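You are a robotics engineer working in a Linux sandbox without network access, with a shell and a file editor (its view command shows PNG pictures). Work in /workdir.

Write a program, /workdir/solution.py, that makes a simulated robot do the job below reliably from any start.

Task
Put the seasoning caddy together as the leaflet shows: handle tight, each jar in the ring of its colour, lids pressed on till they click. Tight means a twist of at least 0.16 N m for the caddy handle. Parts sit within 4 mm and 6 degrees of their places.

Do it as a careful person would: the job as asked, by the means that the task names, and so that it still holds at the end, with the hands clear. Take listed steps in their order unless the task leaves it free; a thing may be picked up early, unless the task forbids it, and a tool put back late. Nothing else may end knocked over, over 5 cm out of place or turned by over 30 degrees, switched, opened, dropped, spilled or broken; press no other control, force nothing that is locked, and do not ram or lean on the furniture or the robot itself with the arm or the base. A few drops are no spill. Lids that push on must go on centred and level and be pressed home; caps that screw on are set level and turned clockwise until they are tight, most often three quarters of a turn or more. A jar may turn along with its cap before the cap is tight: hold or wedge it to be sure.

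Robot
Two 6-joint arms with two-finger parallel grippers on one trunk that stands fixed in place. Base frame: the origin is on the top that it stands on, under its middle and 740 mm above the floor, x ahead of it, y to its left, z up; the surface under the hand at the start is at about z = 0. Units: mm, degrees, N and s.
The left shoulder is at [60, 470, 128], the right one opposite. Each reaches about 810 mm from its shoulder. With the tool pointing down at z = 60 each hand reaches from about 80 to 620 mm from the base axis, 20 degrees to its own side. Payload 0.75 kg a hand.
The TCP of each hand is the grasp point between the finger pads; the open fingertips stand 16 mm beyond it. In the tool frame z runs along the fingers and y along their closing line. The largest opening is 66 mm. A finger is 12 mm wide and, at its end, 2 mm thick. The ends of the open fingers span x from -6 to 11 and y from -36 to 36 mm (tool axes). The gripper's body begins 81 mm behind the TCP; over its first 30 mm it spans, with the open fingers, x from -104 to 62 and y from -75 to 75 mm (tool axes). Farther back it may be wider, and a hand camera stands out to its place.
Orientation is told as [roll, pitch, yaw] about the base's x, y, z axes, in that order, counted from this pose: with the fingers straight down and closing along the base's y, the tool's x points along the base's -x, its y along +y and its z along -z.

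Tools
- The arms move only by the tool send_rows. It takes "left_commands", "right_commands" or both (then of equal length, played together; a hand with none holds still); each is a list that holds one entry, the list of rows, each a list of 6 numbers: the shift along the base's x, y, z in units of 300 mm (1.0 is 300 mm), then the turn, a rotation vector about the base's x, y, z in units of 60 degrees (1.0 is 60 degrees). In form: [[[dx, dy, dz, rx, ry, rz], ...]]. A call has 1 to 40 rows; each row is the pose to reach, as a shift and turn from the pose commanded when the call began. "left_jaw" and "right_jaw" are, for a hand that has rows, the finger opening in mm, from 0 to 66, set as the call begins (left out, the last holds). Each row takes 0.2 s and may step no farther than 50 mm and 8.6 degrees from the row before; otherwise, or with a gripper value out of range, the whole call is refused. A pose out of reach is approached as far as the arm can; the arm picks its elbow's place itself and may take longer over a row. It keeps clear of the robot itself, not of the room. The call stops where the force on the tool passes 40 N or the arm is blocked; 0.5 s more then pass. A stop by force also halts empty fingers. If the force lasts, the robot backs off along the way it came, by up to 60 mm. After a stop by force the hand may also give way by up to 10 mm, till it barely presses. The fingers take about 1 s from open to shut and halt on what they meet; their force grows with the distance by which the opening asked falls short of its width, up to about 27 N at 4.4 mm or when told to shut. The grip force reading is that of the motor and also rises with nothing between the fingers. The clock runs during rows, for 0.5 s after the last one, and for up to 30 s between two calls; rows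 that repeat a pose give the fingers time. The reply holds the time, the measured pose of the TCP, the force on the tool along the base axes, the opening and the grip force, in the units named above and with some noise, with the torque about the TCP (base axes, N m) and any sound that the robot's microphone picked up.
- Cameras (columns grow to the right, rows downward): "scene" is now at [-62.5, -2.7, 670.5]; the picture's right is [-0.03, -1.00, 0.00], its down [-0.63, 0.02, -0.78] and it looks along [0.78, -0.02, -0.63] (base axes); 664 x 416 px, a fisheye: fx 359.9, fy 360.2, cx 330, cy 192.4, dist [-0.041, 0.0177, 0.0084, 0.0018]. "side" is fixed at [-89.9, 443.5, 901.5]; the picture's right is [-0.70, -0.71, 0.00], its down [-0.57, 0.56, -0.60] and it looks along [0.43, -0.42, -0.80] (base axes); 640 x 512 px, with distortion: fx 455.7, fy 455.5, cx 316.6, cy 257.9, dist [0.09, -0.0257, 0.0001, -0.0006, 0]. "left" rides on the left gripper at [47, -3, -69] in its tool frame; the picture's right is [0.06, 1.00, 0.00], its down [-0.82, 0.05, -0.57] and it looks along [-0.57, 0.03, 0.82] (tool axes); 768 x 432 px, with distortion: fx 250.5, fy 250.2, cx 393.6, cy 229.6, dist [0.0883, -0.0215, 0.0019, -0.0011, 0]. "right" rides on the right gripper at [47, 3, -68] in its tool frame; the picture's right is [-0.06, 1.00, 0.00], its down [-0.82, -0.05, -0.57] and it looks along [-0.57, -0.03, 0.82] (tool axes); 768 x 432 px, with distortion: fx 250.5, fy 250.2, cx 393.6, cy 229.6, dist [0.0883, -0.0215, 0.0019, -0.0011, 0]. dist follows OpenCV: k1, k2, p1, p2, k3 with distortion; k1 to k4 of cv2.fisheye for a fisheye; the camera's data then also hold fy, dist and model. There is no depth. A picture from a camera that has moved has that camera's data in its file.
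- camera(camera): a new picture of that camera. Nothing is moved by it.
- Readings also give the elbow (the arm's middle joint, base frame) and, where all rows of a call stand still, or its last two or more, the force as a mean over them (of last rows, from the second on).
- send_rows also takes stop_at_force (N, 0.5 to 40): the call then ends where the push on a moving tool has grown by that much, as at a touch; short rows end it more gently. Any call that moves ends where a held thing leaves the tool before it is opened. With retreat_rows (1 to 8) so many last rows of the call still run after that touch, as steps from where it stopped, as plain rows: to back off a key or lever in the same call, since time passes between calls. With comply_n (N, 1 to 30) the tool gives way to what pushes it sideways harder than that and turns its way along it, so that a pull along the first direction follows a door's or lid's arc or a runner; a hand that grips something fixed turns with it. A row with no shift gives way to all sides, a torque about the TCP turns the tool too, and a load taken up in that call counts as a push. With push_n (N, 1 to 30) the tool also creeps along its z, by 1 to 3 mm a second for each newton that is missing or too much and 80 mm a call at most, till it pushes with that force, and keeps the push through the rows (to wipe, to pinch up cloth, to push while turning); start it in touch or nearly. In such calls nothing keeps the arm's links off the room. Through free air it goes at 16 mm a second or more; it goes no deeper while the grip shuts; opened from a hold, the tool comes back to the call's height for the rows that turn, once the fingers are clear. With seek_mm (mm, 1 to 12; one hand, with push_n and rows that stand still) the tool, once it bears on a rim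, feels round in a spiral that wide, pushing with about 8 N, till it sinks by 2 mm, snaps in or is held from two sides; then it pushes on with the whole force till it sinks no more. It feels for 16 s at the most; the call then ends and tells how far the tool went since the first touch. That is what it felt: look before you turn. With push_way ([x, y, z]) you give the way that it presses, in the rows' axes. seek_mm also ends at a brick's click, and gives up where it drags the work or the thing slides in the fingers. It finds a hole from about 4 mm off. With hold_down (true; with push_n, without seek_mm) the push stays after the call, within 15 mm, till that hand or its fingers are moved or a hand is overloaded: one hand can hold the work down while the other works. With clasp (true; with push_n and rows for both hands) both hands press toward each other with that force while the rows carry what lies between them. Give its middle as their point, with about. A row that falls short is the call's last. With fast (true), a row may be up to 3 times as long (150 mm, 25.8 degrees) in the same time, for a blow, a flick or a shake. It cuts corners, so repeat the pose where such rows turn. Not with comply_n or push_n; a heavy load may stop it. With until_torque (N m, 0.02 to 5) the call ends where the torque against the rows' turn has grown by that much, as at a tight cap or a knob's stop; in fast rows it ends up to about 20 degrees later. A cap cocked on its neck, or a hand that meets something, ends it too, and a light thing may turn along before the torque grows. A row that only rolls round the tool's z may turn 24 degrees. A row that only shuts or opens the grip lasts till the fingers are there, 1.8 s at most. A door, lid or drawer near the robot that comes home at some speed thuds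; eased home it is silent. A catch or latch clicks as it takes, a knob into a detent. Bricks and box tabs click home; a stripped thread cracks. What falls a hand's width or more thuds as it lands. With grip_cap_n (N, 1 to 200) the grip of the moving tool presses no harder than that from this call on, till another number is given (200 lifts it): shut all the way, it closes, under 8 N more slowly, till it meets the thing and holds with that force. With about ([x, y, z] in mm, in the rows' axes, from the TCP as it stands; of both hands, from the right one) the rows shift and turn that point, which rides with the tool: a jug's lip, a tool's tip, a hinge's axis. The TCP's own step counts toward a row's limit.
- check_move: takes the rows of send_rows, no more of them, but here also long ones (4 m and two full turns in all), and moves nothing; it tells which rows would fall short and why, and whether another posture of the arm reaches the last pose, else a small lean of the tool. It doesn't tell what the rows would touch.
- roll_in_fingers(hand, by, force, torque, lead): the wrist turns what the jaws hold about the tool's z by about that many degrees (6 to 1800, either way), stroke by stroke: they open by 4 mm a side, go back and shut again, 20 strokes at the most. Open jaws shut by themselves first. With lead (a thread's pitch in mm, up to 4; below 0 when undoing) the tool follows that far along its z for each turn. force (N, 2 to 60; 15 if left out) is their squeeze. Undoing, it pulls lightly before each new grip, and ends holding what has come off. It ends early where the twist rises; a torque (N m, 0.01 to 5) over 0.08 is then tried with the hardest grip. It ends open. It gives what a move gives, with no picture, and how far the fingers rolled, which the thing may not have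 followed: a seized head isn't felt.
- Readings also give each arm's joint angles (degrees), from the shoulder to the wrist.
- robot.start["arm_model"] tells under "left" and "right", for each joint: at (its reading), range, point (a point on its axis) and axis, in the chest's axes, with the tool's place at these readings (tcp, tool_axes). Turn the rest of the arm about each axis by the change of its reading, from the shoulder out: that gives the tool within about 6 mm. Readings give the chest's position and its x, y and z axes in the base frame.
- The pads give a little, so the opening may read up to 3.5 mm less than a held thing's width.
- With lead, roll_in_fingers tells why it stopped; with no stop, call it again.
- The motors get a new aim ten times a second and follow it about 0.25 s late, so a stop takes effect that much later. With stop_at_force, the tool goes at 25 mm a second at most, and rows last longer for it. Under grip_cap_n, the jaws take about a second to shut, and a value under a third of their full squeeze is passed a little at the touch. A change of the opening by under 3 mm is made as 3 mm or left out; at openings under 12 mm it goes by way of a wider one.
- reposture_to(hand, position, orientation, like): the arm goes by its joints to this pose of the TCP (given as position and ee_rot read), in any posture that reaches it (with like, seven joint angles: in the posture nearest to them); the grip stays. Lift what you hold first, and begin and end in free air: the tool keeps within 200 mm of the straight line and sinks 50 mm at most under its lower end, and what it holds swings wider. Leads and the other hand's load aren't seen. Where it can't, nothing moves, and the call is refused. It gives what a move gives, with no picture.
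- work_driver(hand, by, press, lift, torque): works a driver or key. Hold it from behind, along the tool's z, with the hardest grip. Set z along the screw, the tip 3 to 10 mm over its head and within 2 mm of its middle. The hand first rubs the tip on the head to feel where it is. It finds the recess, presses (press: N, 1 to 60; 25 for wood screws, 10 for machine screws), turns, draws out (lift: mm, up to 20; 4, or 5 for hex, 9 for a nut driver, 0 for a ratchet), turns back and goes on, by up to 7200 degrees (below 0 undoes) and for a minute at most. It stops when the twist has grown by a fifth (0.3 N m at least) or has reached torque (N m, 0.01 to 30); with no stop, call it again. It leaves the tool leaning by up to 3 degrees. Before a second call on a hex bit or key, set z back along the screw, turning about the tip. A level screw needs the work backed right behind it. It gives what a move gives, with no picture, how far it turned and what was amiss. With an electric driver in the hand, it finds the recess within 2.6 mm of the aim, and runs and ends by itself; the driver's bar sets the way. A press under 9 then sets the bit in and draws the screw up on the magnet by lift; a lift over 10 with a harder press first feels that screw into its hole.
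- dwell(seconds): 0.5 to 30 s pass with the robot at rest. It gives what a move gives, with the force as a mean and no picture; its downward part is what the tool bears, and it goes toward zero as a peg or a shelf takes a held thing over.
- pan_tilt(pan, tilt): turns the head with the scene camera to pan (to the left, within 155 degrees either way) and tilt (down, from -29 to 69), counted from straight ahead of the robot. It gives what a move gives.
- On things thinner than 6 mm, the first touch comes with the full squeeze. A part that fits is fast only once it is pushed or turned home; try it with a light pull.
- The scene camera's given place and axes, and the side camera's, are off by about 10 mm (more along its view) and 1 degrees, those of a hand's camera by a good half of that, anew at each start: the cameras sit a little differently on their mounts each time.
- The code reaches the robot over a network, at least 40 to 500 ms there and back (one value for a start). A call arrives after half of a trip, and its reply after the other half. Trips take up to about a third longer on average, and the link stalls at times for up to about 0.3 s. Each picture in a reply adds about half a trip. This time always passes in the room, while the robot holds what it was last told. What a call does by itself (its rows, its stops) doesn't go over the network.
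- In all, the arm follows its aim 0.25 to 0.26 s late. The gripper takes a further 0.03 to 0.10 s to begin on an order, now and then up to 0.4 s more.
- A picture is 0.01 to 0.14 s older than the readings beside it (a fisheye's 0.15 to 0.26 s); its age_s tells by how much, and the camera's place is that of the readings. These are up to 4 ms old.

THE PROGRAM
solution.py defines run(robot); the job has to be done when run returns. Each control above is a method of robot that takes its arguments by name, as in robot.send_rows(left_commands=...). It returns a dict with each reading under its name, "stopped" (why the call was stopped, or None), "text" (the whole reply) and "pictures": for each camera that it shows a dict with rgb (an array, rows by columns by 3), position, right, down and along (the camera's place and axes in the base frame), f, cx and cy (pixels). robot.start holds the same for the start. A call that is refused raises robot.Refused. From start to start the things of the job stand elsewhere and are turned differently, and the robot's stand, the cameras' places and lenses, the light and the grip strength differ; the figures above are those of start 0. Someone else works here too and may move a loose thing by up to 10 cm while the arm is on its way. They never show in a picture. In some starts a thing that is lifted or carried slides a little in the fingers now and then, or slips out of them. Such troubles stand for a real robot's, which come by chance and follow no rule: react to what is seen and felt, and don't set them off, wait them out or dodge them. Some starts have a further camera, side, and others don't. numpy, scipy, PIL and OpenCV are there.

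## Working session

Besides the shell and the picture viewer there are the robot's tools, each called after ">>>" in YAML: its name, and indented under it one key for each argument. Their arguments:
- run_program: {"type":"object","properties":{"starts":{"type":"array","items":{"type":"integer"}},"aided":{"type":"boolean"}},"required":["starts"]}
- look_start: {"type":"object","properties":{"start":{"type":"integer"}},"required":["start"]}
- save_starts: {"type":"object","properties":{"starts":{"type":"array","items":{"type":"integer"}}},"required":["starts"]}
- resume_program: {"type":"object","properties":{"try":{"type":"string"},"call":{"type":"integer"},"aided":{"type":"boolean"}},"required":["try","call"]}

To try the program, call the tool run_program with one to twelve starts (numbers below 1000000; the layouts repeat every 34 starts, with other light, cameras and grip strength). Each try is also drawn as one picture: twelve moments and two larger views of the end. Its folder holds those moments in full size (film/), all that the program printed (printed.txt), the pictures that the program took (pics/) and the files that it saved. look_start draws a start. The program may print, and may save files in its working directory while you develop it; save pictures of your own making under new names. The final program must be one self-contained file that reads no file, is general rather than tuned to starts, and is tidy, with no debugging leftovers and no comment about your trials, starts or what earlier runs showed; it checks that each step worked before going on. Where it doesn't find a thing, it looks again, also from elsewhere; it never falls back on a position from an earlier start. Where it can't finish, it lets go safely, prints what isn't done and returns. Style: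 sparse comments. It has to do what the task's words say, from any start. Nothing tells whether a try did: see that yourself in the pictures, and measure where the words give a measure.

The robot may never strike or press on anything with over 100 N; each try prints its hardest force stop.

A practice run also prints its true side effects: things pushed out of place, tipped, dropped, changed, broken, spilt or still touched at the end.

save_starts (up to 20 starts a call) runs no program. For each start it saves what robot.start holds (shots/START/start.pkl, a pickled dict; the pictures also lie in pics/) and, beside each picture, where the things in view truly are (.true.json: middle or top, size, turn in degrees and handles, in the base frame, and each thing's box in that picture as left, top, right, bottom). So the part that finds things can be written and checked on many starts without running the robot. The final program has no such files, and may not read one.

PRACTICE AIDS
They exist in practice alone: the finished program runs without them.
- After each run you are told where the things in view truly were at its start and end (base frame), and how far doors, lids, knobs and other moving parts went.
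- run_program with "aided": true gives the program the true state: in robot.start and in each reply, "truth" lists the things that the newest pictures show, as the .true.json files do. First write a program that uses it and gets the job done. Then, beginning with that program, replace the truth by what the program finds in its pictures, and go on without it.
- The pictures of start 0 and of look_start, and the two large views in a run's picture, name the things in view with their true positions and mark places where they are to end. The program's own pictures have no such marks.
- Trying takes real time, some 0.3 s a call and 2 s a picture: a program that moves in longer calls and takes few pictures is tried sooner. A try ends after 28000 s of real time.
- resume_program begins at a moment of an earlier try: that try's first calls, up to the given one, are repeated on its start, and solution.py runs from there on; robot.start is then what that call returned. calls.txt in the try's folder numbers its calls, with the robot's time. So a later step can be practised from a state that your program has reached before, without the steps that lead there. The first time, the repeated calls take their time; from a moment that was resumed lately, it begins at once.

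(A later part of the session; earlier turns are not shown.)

>>> run_program:
  starts: [2]
  aided: true

```text
start 2: the program ran to its end; ended at 21 s after 16 calls; force stops 0; side effects: none; picture: runs/004_start2/film.png
truly, at the start (base frame, mm): caddy base middle [259.0, -134.0, 31.0], turned -92.0 degrees; brass spacer middle [229.0, 233.0, 23.0], turned 41.0 degrees; brass spacer middle [161.0, 20.0, 13.0], turned 18.0 degrees; brass spacer middle [212.0, -22.0, 8.0], turned -1.0 degrees; brass spacer middle [159.0, 315.0, 13.0], turned -58.0 degrees; jar holder plate middle [325.0, 110.0, 23.0], turned -90.0 degrees; chilli flake jar middle [500.0, -430.0, 33.0], turned 58.0 degrees; seasoning spoon middle [420.0, -310.0, 65.0], turned -90.0 degrees; sugar jar middle [358.0, -368.0, 43.0], turned 30.0 degrees; seasoning spoon middle [420.0, -380.0, 65.0], turned -90.0 degrees; peanut jar middle [340.0, -456.0, 43.0], turned -90.0 degrees; seasoning spoon middle [420.0, -450.0, 65.0], turned -90.0 degrees; green chilli jar middle [264.0, -633.0, 33.0], turned 106.0 degrees; seasoning spoon middle [420.0, -520.0, 65.0], turned -90.0 degrees; caddy handle middle [511.0, 241.0, 12.0], turned 45.0 degrees; jar lid middle [177.0, -285.0, 15.0], turned -121.0 degrees
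truly, at the end (base frame, mm): caddy base middle [259.0, -134.0, 31.0], turned -92.0 degrees; brass spacer middle [229.0, 233.0, 23.0], turned 41.0 degrees; brass spacer middle [161.0, 20.0, 13.0], turned 18.0 degrees; brass spacer middle [212.0, -22.0, 8.0], turned -1.0 degrees; brass spacer middle [159.0, 315.0, 13.0], turned -58.0 degrees; jar holder plate middle [325.0, 110.0, 23.0], turned -90.0 degrees; chilli flake jar middle [500.0, -430.0, 33.0], turned 58.0 degrees; seasoning spoon middle [420.0, -310.0, 65.0], turned -90.0 degrees; sugar jar middle [358.0, -368.0, 43.0], turned 30.0 degrees; seasoning spoon middle [420.0, -380.0, 65.0], turned -90.0 degrees; peanut jar middle [340.0, -456.0, 43.0], turned -90.0 degrees; seasoning spoon middle [420.0, -450.0, 65.0], turned -90.0 degrees; green chilli jar middle [264.0, -633.0, 33.0], turned 106.0 degrees; seasoning spoon middle [420.0, -520.0, 65.0], turned -90.0 degrees; caddy handle middle [511.0, 241.0, 12.0], turned 45.0 degrees; jar lid middle [177.0, -285.0, 15.0], turned -121.0 degrees
70] [  0. -25.   0.] 
 clock: 18.2
left_position: [448.8, 41.4, 102.8]
left_ee_rot: [2.3, -24.0, -1.1]
left_contact_force: [7.7, -11.1, -0.5]
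left_wrist_torque: [0.06, 0.04, -0.06]
left_width: 65.9
left_finger_force: 0.0
left_joint angles: [54.7, 39.0, 0.0, 58.3, -21.7, 71.1, 59.1]
left_elbow: [196.1, 277.9, 324.0]
right_position: [381.5, -449.0, 276.8]
right_ee_rot: [-0.1, 1.1, 0.1]
right_contact_force: [-0.8, -0.6, 0.4]
right_wrist_torque: [0.02, -0.05, 0.01]
right_width: 65.9
right_finger_force: 0.1
right_joint angles: [3.8, -5.7, 0.0, 87.3, -0.1, 99.6, 3.6]
right_elbow: [89.1, -468.1, 431.9]
left joints allow a turn about the tool's z of: [230.0, -110.0]
chest position: [0.0, 0.0, 128.0]
chest axes: [[1.0, 0.0, 0.0], [0.0, 1.0, 0.0], [0.0, 0.0, 1.0]]
head pan, tilt: [0.0, 50.0] [] ['stopped', 'text', 'clock', 'left_position', 'left_ee_rot', 'left_contact_force', 'left_wrist_torque', 'left_width', 'left_finger_force', 'left_joint angles', 'left_elbow', 'right_position', 'right_ee_rot', 'right_contact_force', 'right_wrist_torque', 'right_width', 'right_finger_force', 'right_joint angles', 'right_elbow', "left joints allow a turn about the tool's z of", 'chest position', 'chest axes', 'head pan, tilt', 'truth', 'pictures']
taken
[330, -100, 300] [0. 0. 0.] 
 clock: 20.9
left_position: [336.7, 116.5, 236.9]
left_ee_rot: [2.1, 0.6, -0.3]
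left_contact_force: [-0.5, 0.3, -4.1]
left_wrist_torque: [0.04, -0.08, 0.07]
left_width: 65.9
left_finger_force: 0.0
left_joint angles: [52.3, 20.3, 0.0, 60.5, -0.8, 101.2, 51.8]
left_elbow: [157.9, 343.0, 389.1]
right_position: [381.5, -449.0, 276.8]
right_ee_rot: [-0.1, 1.1, 0.1]
right_contact_force: [-0.9, -0.2, -0.1]
right_wrist_torque: [0.01, -0.05, 0.01]
right_width: 65.9
right_finger_force: 0.0
right_joint angles: [3.8, -5.7, 0.0, 87.3, -0.1, 99.6, 3.6]
right_elbow: [89.1, -468.1, 431.9]
left joints allow a turn about the tool's z of: [220.0, -120.0]
chest position: [0.0, 0.0, 128.0]
chest axes: [[1.0, 0.0, 0.0], [0.0, 1.0, 0.0], [0.0, 0.0, 1.0]]
head pan, tilt: [0.0, 50.0] [] ['stopped', 'text', 'clock', 'left_position', 'left_ee_rot', 'left_contact_force', 'left_wrist_torque', 'left_width', 'left_finger_force', 'left_joint angles', 'left_elbow', 'right_position', 'right_ee_rot', 'right_contact_force', 'right_wrist_torque', 'right_width', 'right_finger_force', 'right_joint angles', 'right_elbow', "left joints allow a turn about the tool's z of", 'chest position', 'chest axes', 'head pan, tilt', 'truth', 'pictures']
```

```bash
cd /workdir; ls -R runs/004_start2; cat runs/004_start2/calls.txt; grep -v '^right_\|^chest\|^head' runs/004_start2/printed.txt | cut -c1-700 | head -120
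```

```text
runs/004_start2:
calls.txt
film
film.png
pics
printed.txt
solution.py

runs/004_start2/film:
00_0s.png
01_0s.png
02_5s.png
03_5s.png
04_5s.png
05_12s.png
06_12s.png
07_18s.png
08_18s.png
09_18s.png
10_21s.png
11_21s.png

runs/004_start2/pics:
000_left.json
000_left.png
000_right.json
000_right.png
000_scene.json
000_scene.png
000_side.json
000_side.png
003_left.json
003_left.png
006_left.json
006_left.png
008_left.json
008_left.png
011_left.json
011_left.png
013_left.json
013_left.png
015_left.json
015_left.png
018_left.json
018_left.png
1 1.3 s pan_tilt
2 4.6 s send_rows
3 5.0 s camera
4 7.1 s send_rows
5 7.5 s camera
6 9.2 s send_rows
7 9.7 s camera
8 11.6 s send_rows
9 12.0 s camera
10 13.8 s send_rows
11 14.2 s camera
12 16.0 s send_rows
13 16.4 s camera
14 18.2 s send_rows
15 18.6 s camera
16 20.9 s send_rows
['Refused', '__class__', '__copy__', '__deepcopy__', '__delattr__', '__dict__', '__dir__', '__doc__', '__eq__', '__firstlineno__', '__format__', '__ge__', '__getattr__', '__getattribute__', '__getstate__', '__gt__', '__hash__', '__init__', '__init_subclass__', '__le__', '__lt__', '__module__', '__ne__', '__new__', '__reduce__', '__reduce_ex__', '__repr__', '__setattr__', '__sizeof__', '__static_attributes__', '__str__', '__subclasshook__', '__weakref__', '_answer', '_n', 'start']
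[{'name': 'caddy base', 'centre': [259.0, -134.0, 31.0], 'size': [190.0, 190.0, 62.0], 'yaw': -92.0, 'tilt': 0, 'foot_top_z': [0.0, 62.0]}, {'name': 'brass spacer', 'centre': [229.0, 233.0, 23.0], 'size': [16.0, 15.0, 26.0], 'yaw': 41.0, 'tilt': 0, 'foot_top_z': [10.0, 36.0]}, {'name': 'brass spacer', 'centre': [161.0, 20.0, 13.0], 'size': [16.0, 15.0, 26.0], 'yaw': 18.0, 'tilt': 0, 'foot_top_z': [0.0, 26.0]}, {'name': 'brass spacer', 'centre': [212.0, -22.0, 8.0], 'size': [16.0, 15.0, 26.0], 'yaw': -1.0, 'tilt': 90, 'foot_top_z': [-2.0, 18.0]}, {'name': 'brass spacer', 'centre': [159.0, 315.0, 13.0], 'size': [16.0, 15.0, 26.0], 'yaw': -58.0, 'tilt': 0, 'foot_top_z': [0.0, 26.0]}, {'name': '
clock: 1.3
left_position: [396.0, 470.2, 269.8]
left_ee_rot: [0.1, 1.1, -0.4]
left_contact_force: [-0.3, 0.1, -0.4]
left_wrist_torque: [0.02, -0.08, 0.0]
left_width: 65.9
left_finger_force: 0.1
left_joint angles: [0.1, -3.3, 0.0, 85.9, -0.1, 98.5, -0.4]
left_elbow: [101.7, 470.0, 431.0]
[330, -100, 300] [0. 0. 0.] 
 clock: 4.6
left_position: [352.9, 83.2, 288.7]
left_ee_rot: [0.8, -0.1, -0.4]
left_contact_force: [-1.5, 4.1, -0.9]
left_wrist_torque: [-0.04, -0.01, -0.13]
left_width: 65.9
left_finger_force: 0.0
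left_joint angles: [53.1, 41.0, 0.0, 13.8, -0.7, 125.8, 52.3]
left_elbow: [204.8, 276.9, 315.0]
left hand out of reach, approached as far as the arm can: row 12 (row 12: joint 5 at its end (1 is at the shoulder); short by 16.0 mm and 0.0 degrees)
left joints allow a turn about the tool's z of: [220.0, -120.0]
[470, -20, 260] [  0. -25.   0.] 
 clock: 7.1
left_position: [490.8, 159.6, 237.7]
left_ee_rot: [1.3, -23.8, -0.5]
left_contact_force: [7.9, -8.0, 3.7]
left_wrist_torque: [-0.05, 0.07, 0.07]
left_width: 65.9
left_finger_force: 0.1
left_joint angles: [41.9, 23.3, 0.0, 59.0, -16.7, 80.7, 41.9]
left_elbow: [188.9, 353.8, 380.0]
left joints allow a turn about the tool's z of: [210.0, -130.0]
[440, -20, 170] [  0. -25.   0.] 
 clock: 9.2
left_position: [461.6, 164.9, 148.8]
left_ee_rot: [1.7, -24.0, -0.8]
left_contact_force: [7.3, -5.7, 0.4]
left_wrist_torque: [0.02, 0.06, -0.08]
left_width: 65.9
left_finger_force: 0.1
left_joint angles: [44.0, 18.6, 0.0, 83.3, -19.7, 62.7, 50.3]
left_elbow: [169.2, 364.0, 393.0]
left joints allow a turn about the tool's z of: [220.0, -120.0]
[470, -100, 260] [  0. -25.   0.] 
 clock: 11.6
left_position: [492.3, 85.5, 242.8]
left_ee_rot: [1.1, -24.7, -0.2]
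left_contact_force: [-7.0, 8.8, -4.4]
left_wrist_torque: [-0.05, -0.01, 0.08]
left_width: 65.9
left_finger_force: 0.0
left_joint angles: [48.0, 41.5, 0.0, 26.7, -18.8, 95.2, 43.5]
left_elbow: [223.0, 288.9, 312.9]
left joints allow a turn about the tool's z of: [210.0, -130.0]
[440, -100, 170] [  0. -25.   0.] 
 clock: 13.8
left_position: [462.4, 84.1, 144.8]
left_ee_rot: [2.1, -24.0, -1.0]
left_contact_force: [7.2, -8.1, 1.0]
left_wrist_torque: [0.0, 0.02, -0.06]
left_width: 65.9
left_finger_force: 0.0
left_joint angles: [50.6, 31.5, 0.0, 63.3, -20.5, 71.8, 54.2]
left_elbow: [192.0, 309.8, 353.0]
left joints allow a turn about the tool's z of: [230.0, -120.0]
[470, -180, 260] [  0. -25.   0.] 
 clock: 16.0
left_position: [479.5, 40.4, 203.7]
left_ee_rot: [1.1, -24.7, -0.2]
left_contact_force: [-2.5, 3.2, -0.7]
left_wrist_torque: [-0.12, -0.03, 0.08]
left_width: 65.9
left_finger_force: 0.1
left_joint angles: [52.2, 52.1, 0.0, 14.4, -20.1, 98.1, 46.6]
left_elbow: [227.1, 254.1, 266.1]
left hand out of reach, approached as far as the arm can: row 3 (row 3: the arm is stretched; short by 24.0 mm and 0.0 degrees)
left joints allow a turn about the tool's z of: [220.0, -130.0]
[440, -180, 170] [  0. -25.   0.] 
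 clock: 18.2
left_position: [448.8, 41.4, 102.8]
left_ee_rot: [2.3, -24.0, -1.1]
left_contact_force: [7.7, -11.1, -0.5]
left_wrist_torque: [0.06, 0.04, -0.06]
left_width: 65.9
left_finger_force: 0.0
left_joint angles: [54.7, 39.0, 0.0, 58.3, -21.7, 71.1, 59.1]
left_elbow: [196.1, 277.9, 324.0]
left joints allow a turn about the tool's z of: [230.0, -110.0]
taken
[330, -100, 300] [0. 0. 0.] 
 clock: 20.9
left_position: [336.7, 116.5, 236.9]
left_ee_rot: [2.1, 0.6, -0.3]
left_contact_force: [-0.5, 0.3, -4.1]
left_wrist_torque: [0.04, -0.08, 0.07]
left_width: 65.9
left_finger_force: 0.0
left_joint angles: [52.3, 20.3, 0.0, 60.5, -0.8, 101.2, 51.8]
left_elbow: [157.9, 343.0, 389.1]
left joints allow a turn about the tool's z of: [220.0, -120.0]
```

View /workdir/runs/004_start2/film.png

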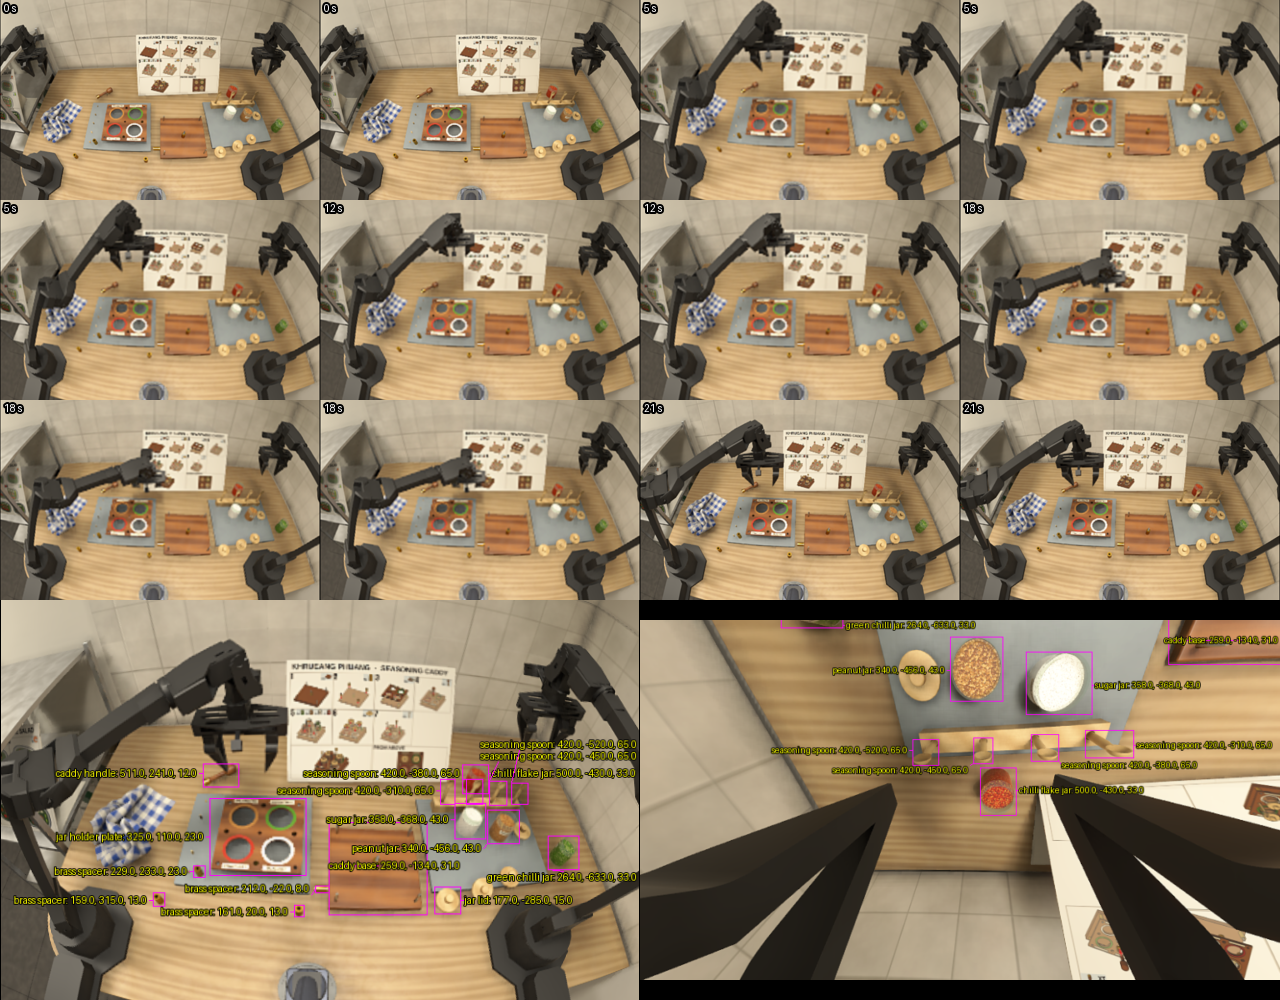

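```bash
cd /workdir; cat > solution.py <<'E'
import numpy as np, cv2, pickle
from scipy.spatial.transform import Rotation as Rot
def run(robot):
    s=robot.start
    cmd={h:[np.array(s[h+'_position'],float),Rot.from_euler('xyz',s[h+'_ee_rot'],degrees=True)] for h in('left','right')}
    def go(h,p,R,**k):
        p0,R0=cmd[h]
        d=np.array(p,float)-p0; rv=(R*R0.inv()).as_rotvec(degrees=True)
        n=int(max(np.linalg.norm(d)/35,np.linalg.norm(rv)/8))+1
        rows=[list(d*i/n/300)+list(rv*i/n/60) for i in range(1,n+1)]
        r=robot.send_rows(**{h+'_commands':[rows]},**k)
        cmd[h]=[np.array(p,float),R]
        print(p,R.as_euler('xyz',degrees=True).round(1),r[h+'_position'],r[h+'_ee_rot'],[l for l in r['text'].split('\n') if 'reach' in l])
        return r
    E=lambda *a:Rot.from_euler('xyz',a,degrees=True)
    go('right',[380,-200,250],E(0,0,0))
    for x,z in((470,100),(500,170),(520,230)):
        for y in(-200,-110,-30):
            go('right',[x,y,z],E(0,-35,0))
            r=robot.camera(camera='right'); 
    go('right',[380,-200,250],E(0,0,0))
    go('right',[259,-134,100],E(0,0,0))
    r=robot.camera(camera='right'); 
    go('right',[230,-134,40],E(0,0,0))
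    r=robot.camera(camera='right'); 
    go('right',[230,-134,140],E(0,0,0))
    go('left',[325,110,90],E(0,0,0))
    r=robot.camera(camera='left'); 
    go('left',[325,230,120],E(0,0,0))
    go('left',[229,233,60],E(0,0,0))
    r=robot.camera(camera='left'); 
    go('left',[500,241,60],E(0,0,0))
    r=robot.camera(camera='left'); 
E
```

```text
(no output)
```

>>> run_program:
  starts: [2]

```text
start 2: the program ran to its end; ended at 43 s after 32 calls; force stops 0; side effects: none; picture: runs/005_start2/film.png
truly, at the start (base frame, mm): caddy base middle [259.0, -134.0, 31.0], turned -92.0 degrees; brass spacer middle [229.0, 233.0, 23.0], turned 41.0 degrees; brass spacer middle [161.0, 20.0, 13.0], turned 18.0 degrees; brass spacer middle [212.0, -22.0, 8.0], turned -1.0 degrees; brass spacer middle [159.0, 315.0, 13.0], turned -58.0 degrees; jar holder plate middle [325.0, 110.0, 23.0], turned -90.0 degrees; chilli flake jar middle [500.0, -430.0, 33.0], turned 58.0 degrees; seasoning spoon middle [420.0, -310.0, 65.0], turned -90.0 degrees; sugar jar middle [358.0, -368.0, 43.0], turned 30.0 degrees; seasoning spoon middle [420.0, -380.0, 65.0], turned -90.0 degrees; peanut jar middle [340.0, -456.0, 43.0], turned -90.0 degrees; seasoning spoon middle [420.0, -450.0, 65.0], turned -90.0 degrees; green chilli jar middle [264.0, -633.0, 33.0], turned 106.0 degrees; seasoning spoon middle [420.0, -520.0, 65.0], turned -90.0 degrees; caddy handle middle [511.0, 241.0, 12.0], turned 45.0 degrees; jar lid middle [177.0, -285.0, 15.0], turned -121.0 degrees
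truly, at the end (base frame, mm): caddy base middle [259.0, -134.0, 31.0], turned -92.0 degrees; brass spacer middle [229.0, 233.0, 23.0], turned 41.0 degrees; brass spacer middle [161.0, 20.0, 13.0], turned 18.0 degrees; brass spacer middle [212.0, -22.0, 8.0], turned -1.0 degrees; brass spacer middle [159.0, 315.0, 13.0], turned -58.0 degrees; jar holder plate middle [325.0, 110.0, 23.0], turned -90.0 degrees; chilli flake jar middle [500.0, -430.0, 33.0], turned 58.0 degrees; seasoning spoon middle [420.0, -310.0, 65.0], turned -90.0 degrees; sugar jar middle [358.0, -368.0, 43.0], turned 30.0 degrees; seasoning spoon middle [420.0, -380.0, 65.0], turned -90.0 degrees; peanut jar middle [340.0, -456.0, 43.0], turned -90.0 degrees; seasoning spoon middle [420.0, -450.0, 65.0], turned -90.0 degrees; green chilli jar middle [264.0, -633.0, 33.0], turned 106.0 degrees; seasoning spoon middle [420.0, -520.0, 65.0], turned -90.0 degrees; caddy handle middle [511.0, 241.0, 12.0], turned 45.0 degrees; jar lid middle [177.0, -285.0, 15.0], turned -121.0 degrees
[380, -200, 250] [0. 0. 0.] [378.7, -203.0, 246.8] [-0.6, 0.0, 0.2] []
[470, -200, 100] [  0. -35.   0.] [468.8, -203.2, 102.3] [-0.4, -35.1, -0.2] []
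[470, -110, 100] [  0. -35.   0.] [466.8, -115.9, 94.7] [-1.5, -34.9, 1.1] []
[470, -30, 100] [  0. -35.   0.] [467.2, -35.3, 93.1] [-1.3, -34.9, 0.4] []
[500, -200, 170] [  0. -35.   0.] [500.0, -200.1, 159.5] [-1.4, -34.4, 0.4] []
[500, -110, 170] [  0. -35.   0.] [496.6, -114.3, 163.1] [-1.4, -34.6, 1.0] []
[500, -30, 170] [  0. -35.   0.] [498.7, -32.7, 162.0] [-1.4, -34.9, 0.6] []
[520, -200, 230] [  0. -35.   0.] [520.5, -198.4, 217.8] [-1.3, -34.3, 0.4] []
[520, -110, 230] [  0. -35.   0.] [517.4, -111.6, 221.9] [-1.3, -34.5, 1.1] []
[520, -30, 230] [  0. -35.   0.] [519.2, -47.2, 220.8] [-1.2, -34.7, 0.6] ['right hand out of reach, approached as far as the arm can: row 3 (row 3: the arm is stretched; short by 17.0 mm and 0.0 degrees)']
[380, -200, 250] [0. 0. 0.] [381.6, -214.1, 244.0] [-0.9, 0.0, -0.1] []
[259, -134, 100] [0. 0. 0.] [258.4, -153.3, 103.8] [-0.3, -0.6, 0.3] []
[230, -134, 40] [0. 0. 0.] [231.0, -153.6, 43.6] [-0.3, -0.6, 0.1] []
[230, -134, 140] [0. 0. 0.] [229.0, -156.3, 131.5] [-1.8, 0.0, -0.1] []
[325, 110, 90] [0. 0. 0.] [321.7, 116.0, 87.0] [1.0, -0.1, -0.3] []
[325, 230, 120] [0. 0. 0.] [324.1, 228.2, 117.4] [0.8, -0.4, 0.1] []
[229, 233, 60] [0. 0. 0.] [228.9, 234.7, 61.6] [0.9, -0.5, -0.1] []
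[500, 241, 60] [0. 0. 0.] [493.6, 243.7, 57.2] [0.7, -0.1, 0.1] []
```

```bash
cd /workdir; ls runs/005_start2/pics/*.png; python3 - <<'E'
import cv2,glob,numpy as np
fs=sorted(glob.glob('runs/005_start2/pics/*_right.png'))[1:10]
ims=[cv2.rotate(cv2.imread(f),cv2.ROTATE_180) for f in fs]
cv2.imwrite('view/a.png',np.vstack([np.hstack(ims[i:i+3]) for i in(0,3,6)]))
E
```

```text
runs/005_start2/pics/000_left.png
runs/005_start2/pics/000_right.png
runs/005_start2/pics/000_scene.png
runs/005_start2/pics/000_side.png
runs/005_start2/pics/003_right.png
runs/005_start2/pics/006_right.png
runs/005_start2/pics/008_right.png
runs/005_start2/pics/010_right.png
runs/005_start2/pics/013_right.png
runs/005_start2/pics/015_right.png
runs/005_start2/pics/018_right.png
runs/005_start2/pics/020_right.png
runs/005_start2/pics/022_right.png
runs/005_start2/pics/026_right.png
runs/005_start2/pics/028_right.png
runs/005_start2/pics/032_left.png
runs/005_start2/pics/036_left.png
runs/005_start2/pics/038_left.png
```

View /workdir/view/a.png

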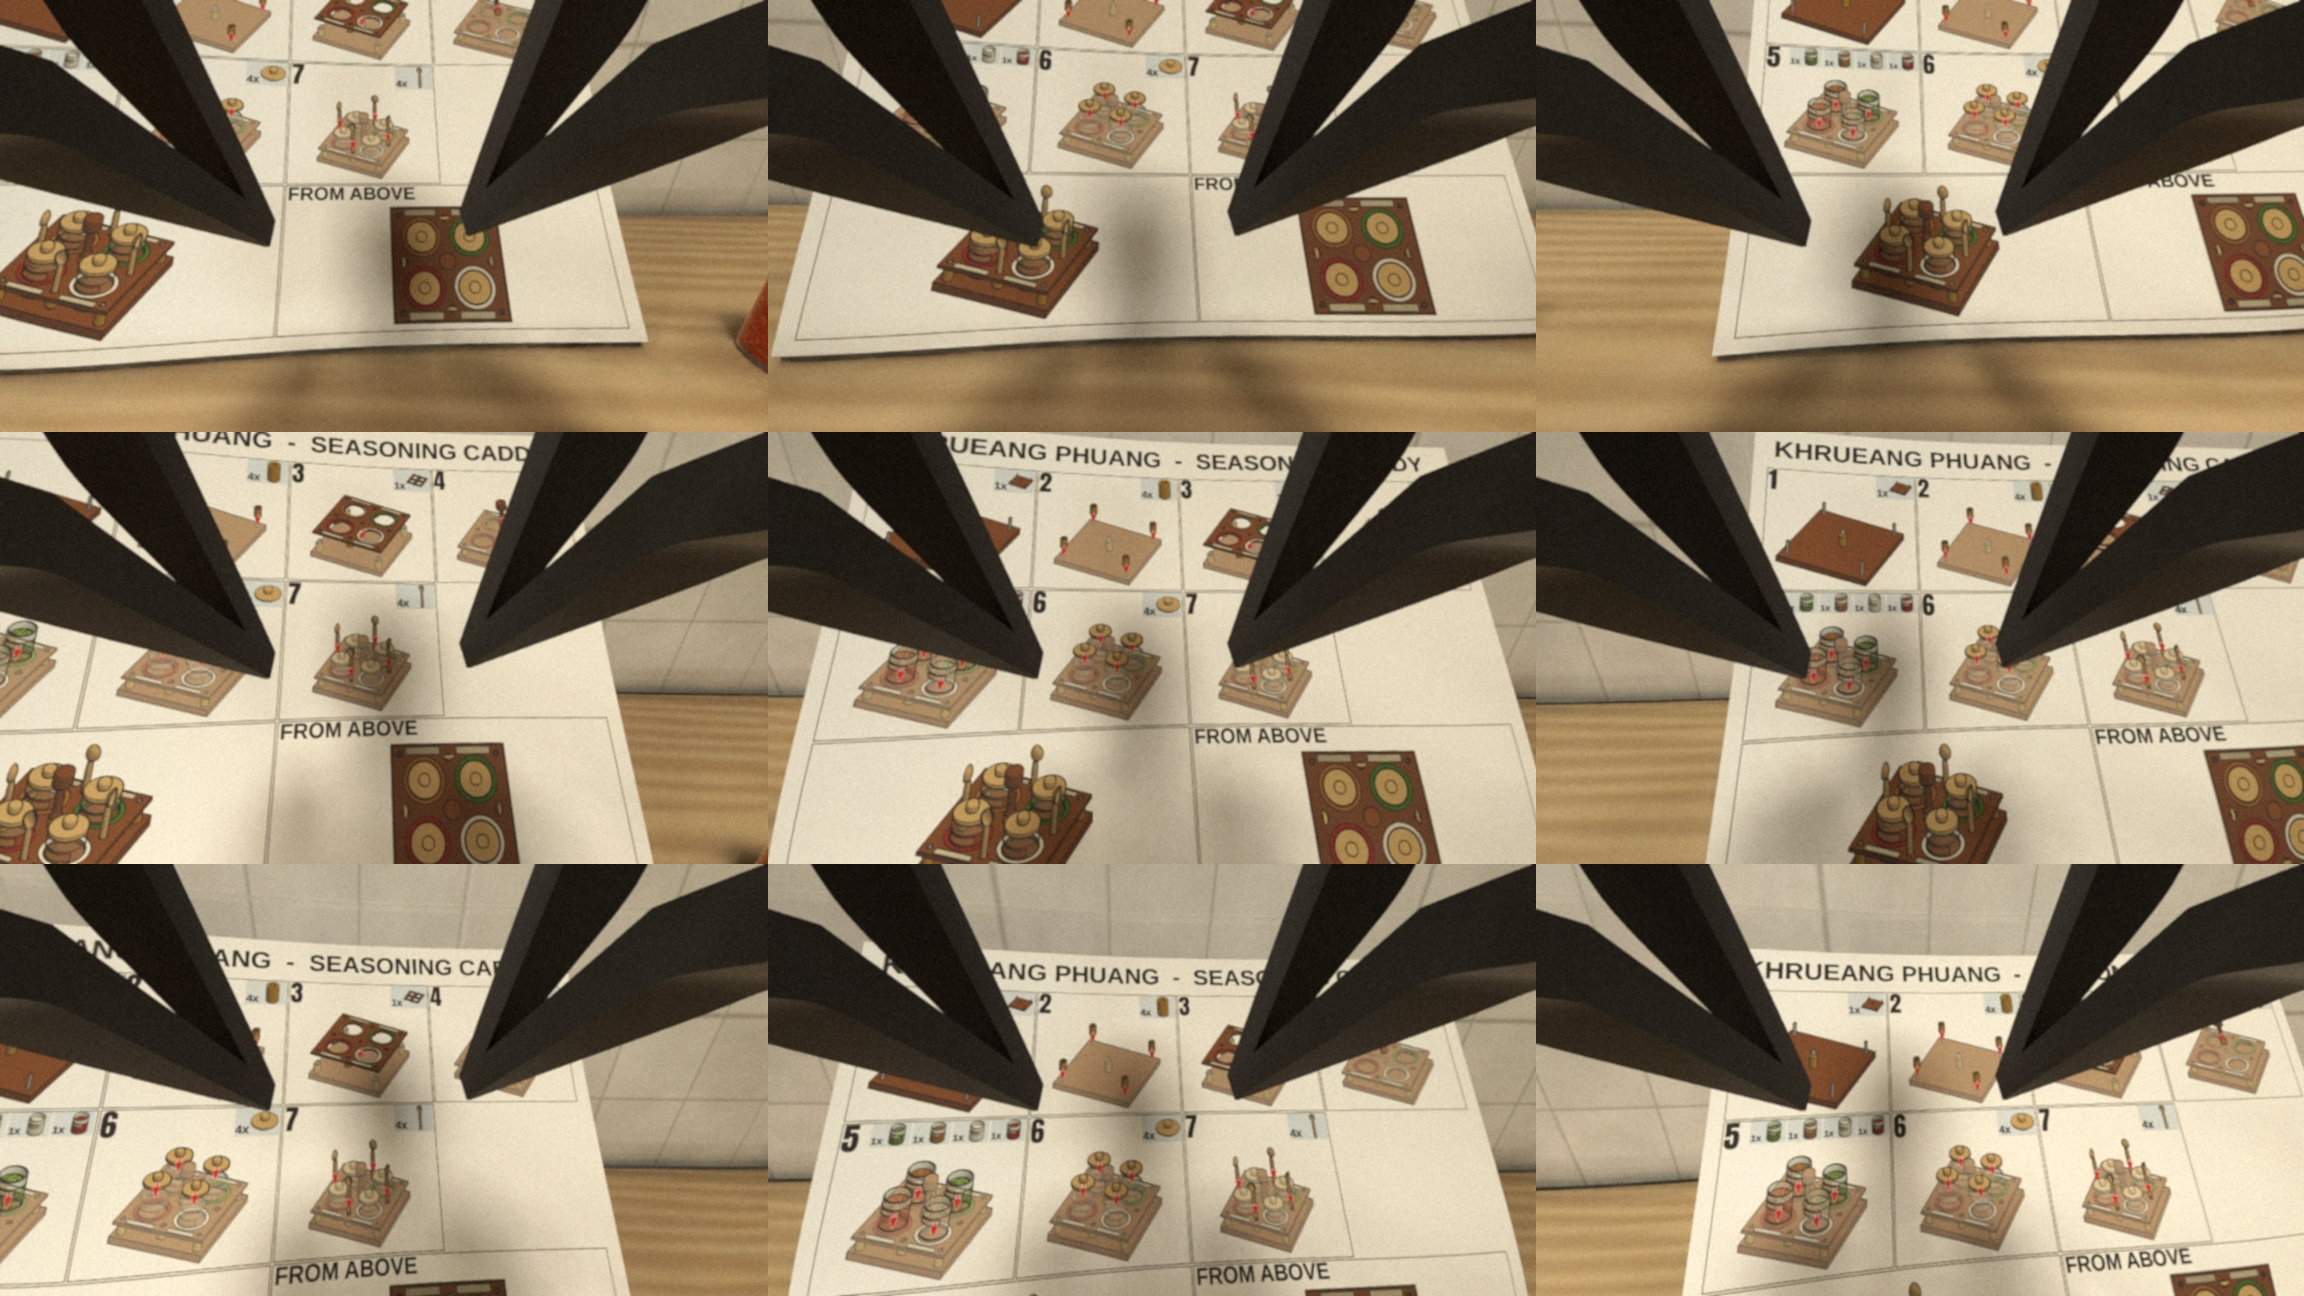

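```bash
cd /workdir; python3 - <<'E'
import cv2,glob,numpy as np
def g(n,x0,y0,x1,y1,s):
    i=cv2.rotate(cv2.imread(f'runs/005_start2/pics/{n}.png'),cv2.ROTATE_180)[y0:y1,x0:x1]
    return cv2.resize(i,None,fx=s,fy=s,interpolation=cv2.INTER_CUBIC)
a=np.hstack([g('003_right',370,180,530,340,5),g('008_right',310,170,470,330,5)])
b=np.hstack([g('018_right',290,260,450,420,5),g('018_right',280,110,440,270,5)])
cv2.imwrite('view/a.png',np.vstack([a,b]))
fs=['026_right','028_right','032_left','036_left','038_left']
ims=[cv2.resize(cv2.imread(f'runs/005_start2/pics/{n}.png'),None,fx=1.3,fy=1.3,interpolation=cv2.INTER_CUBIC) for n in fs]
ims.append(ims[0]*0)
cv2.imwrite('view/b.png',np.vstack([np.hstack(ims[i:i+2]) for i in(0,2,4)]))
E
```

```text
(no output)
```

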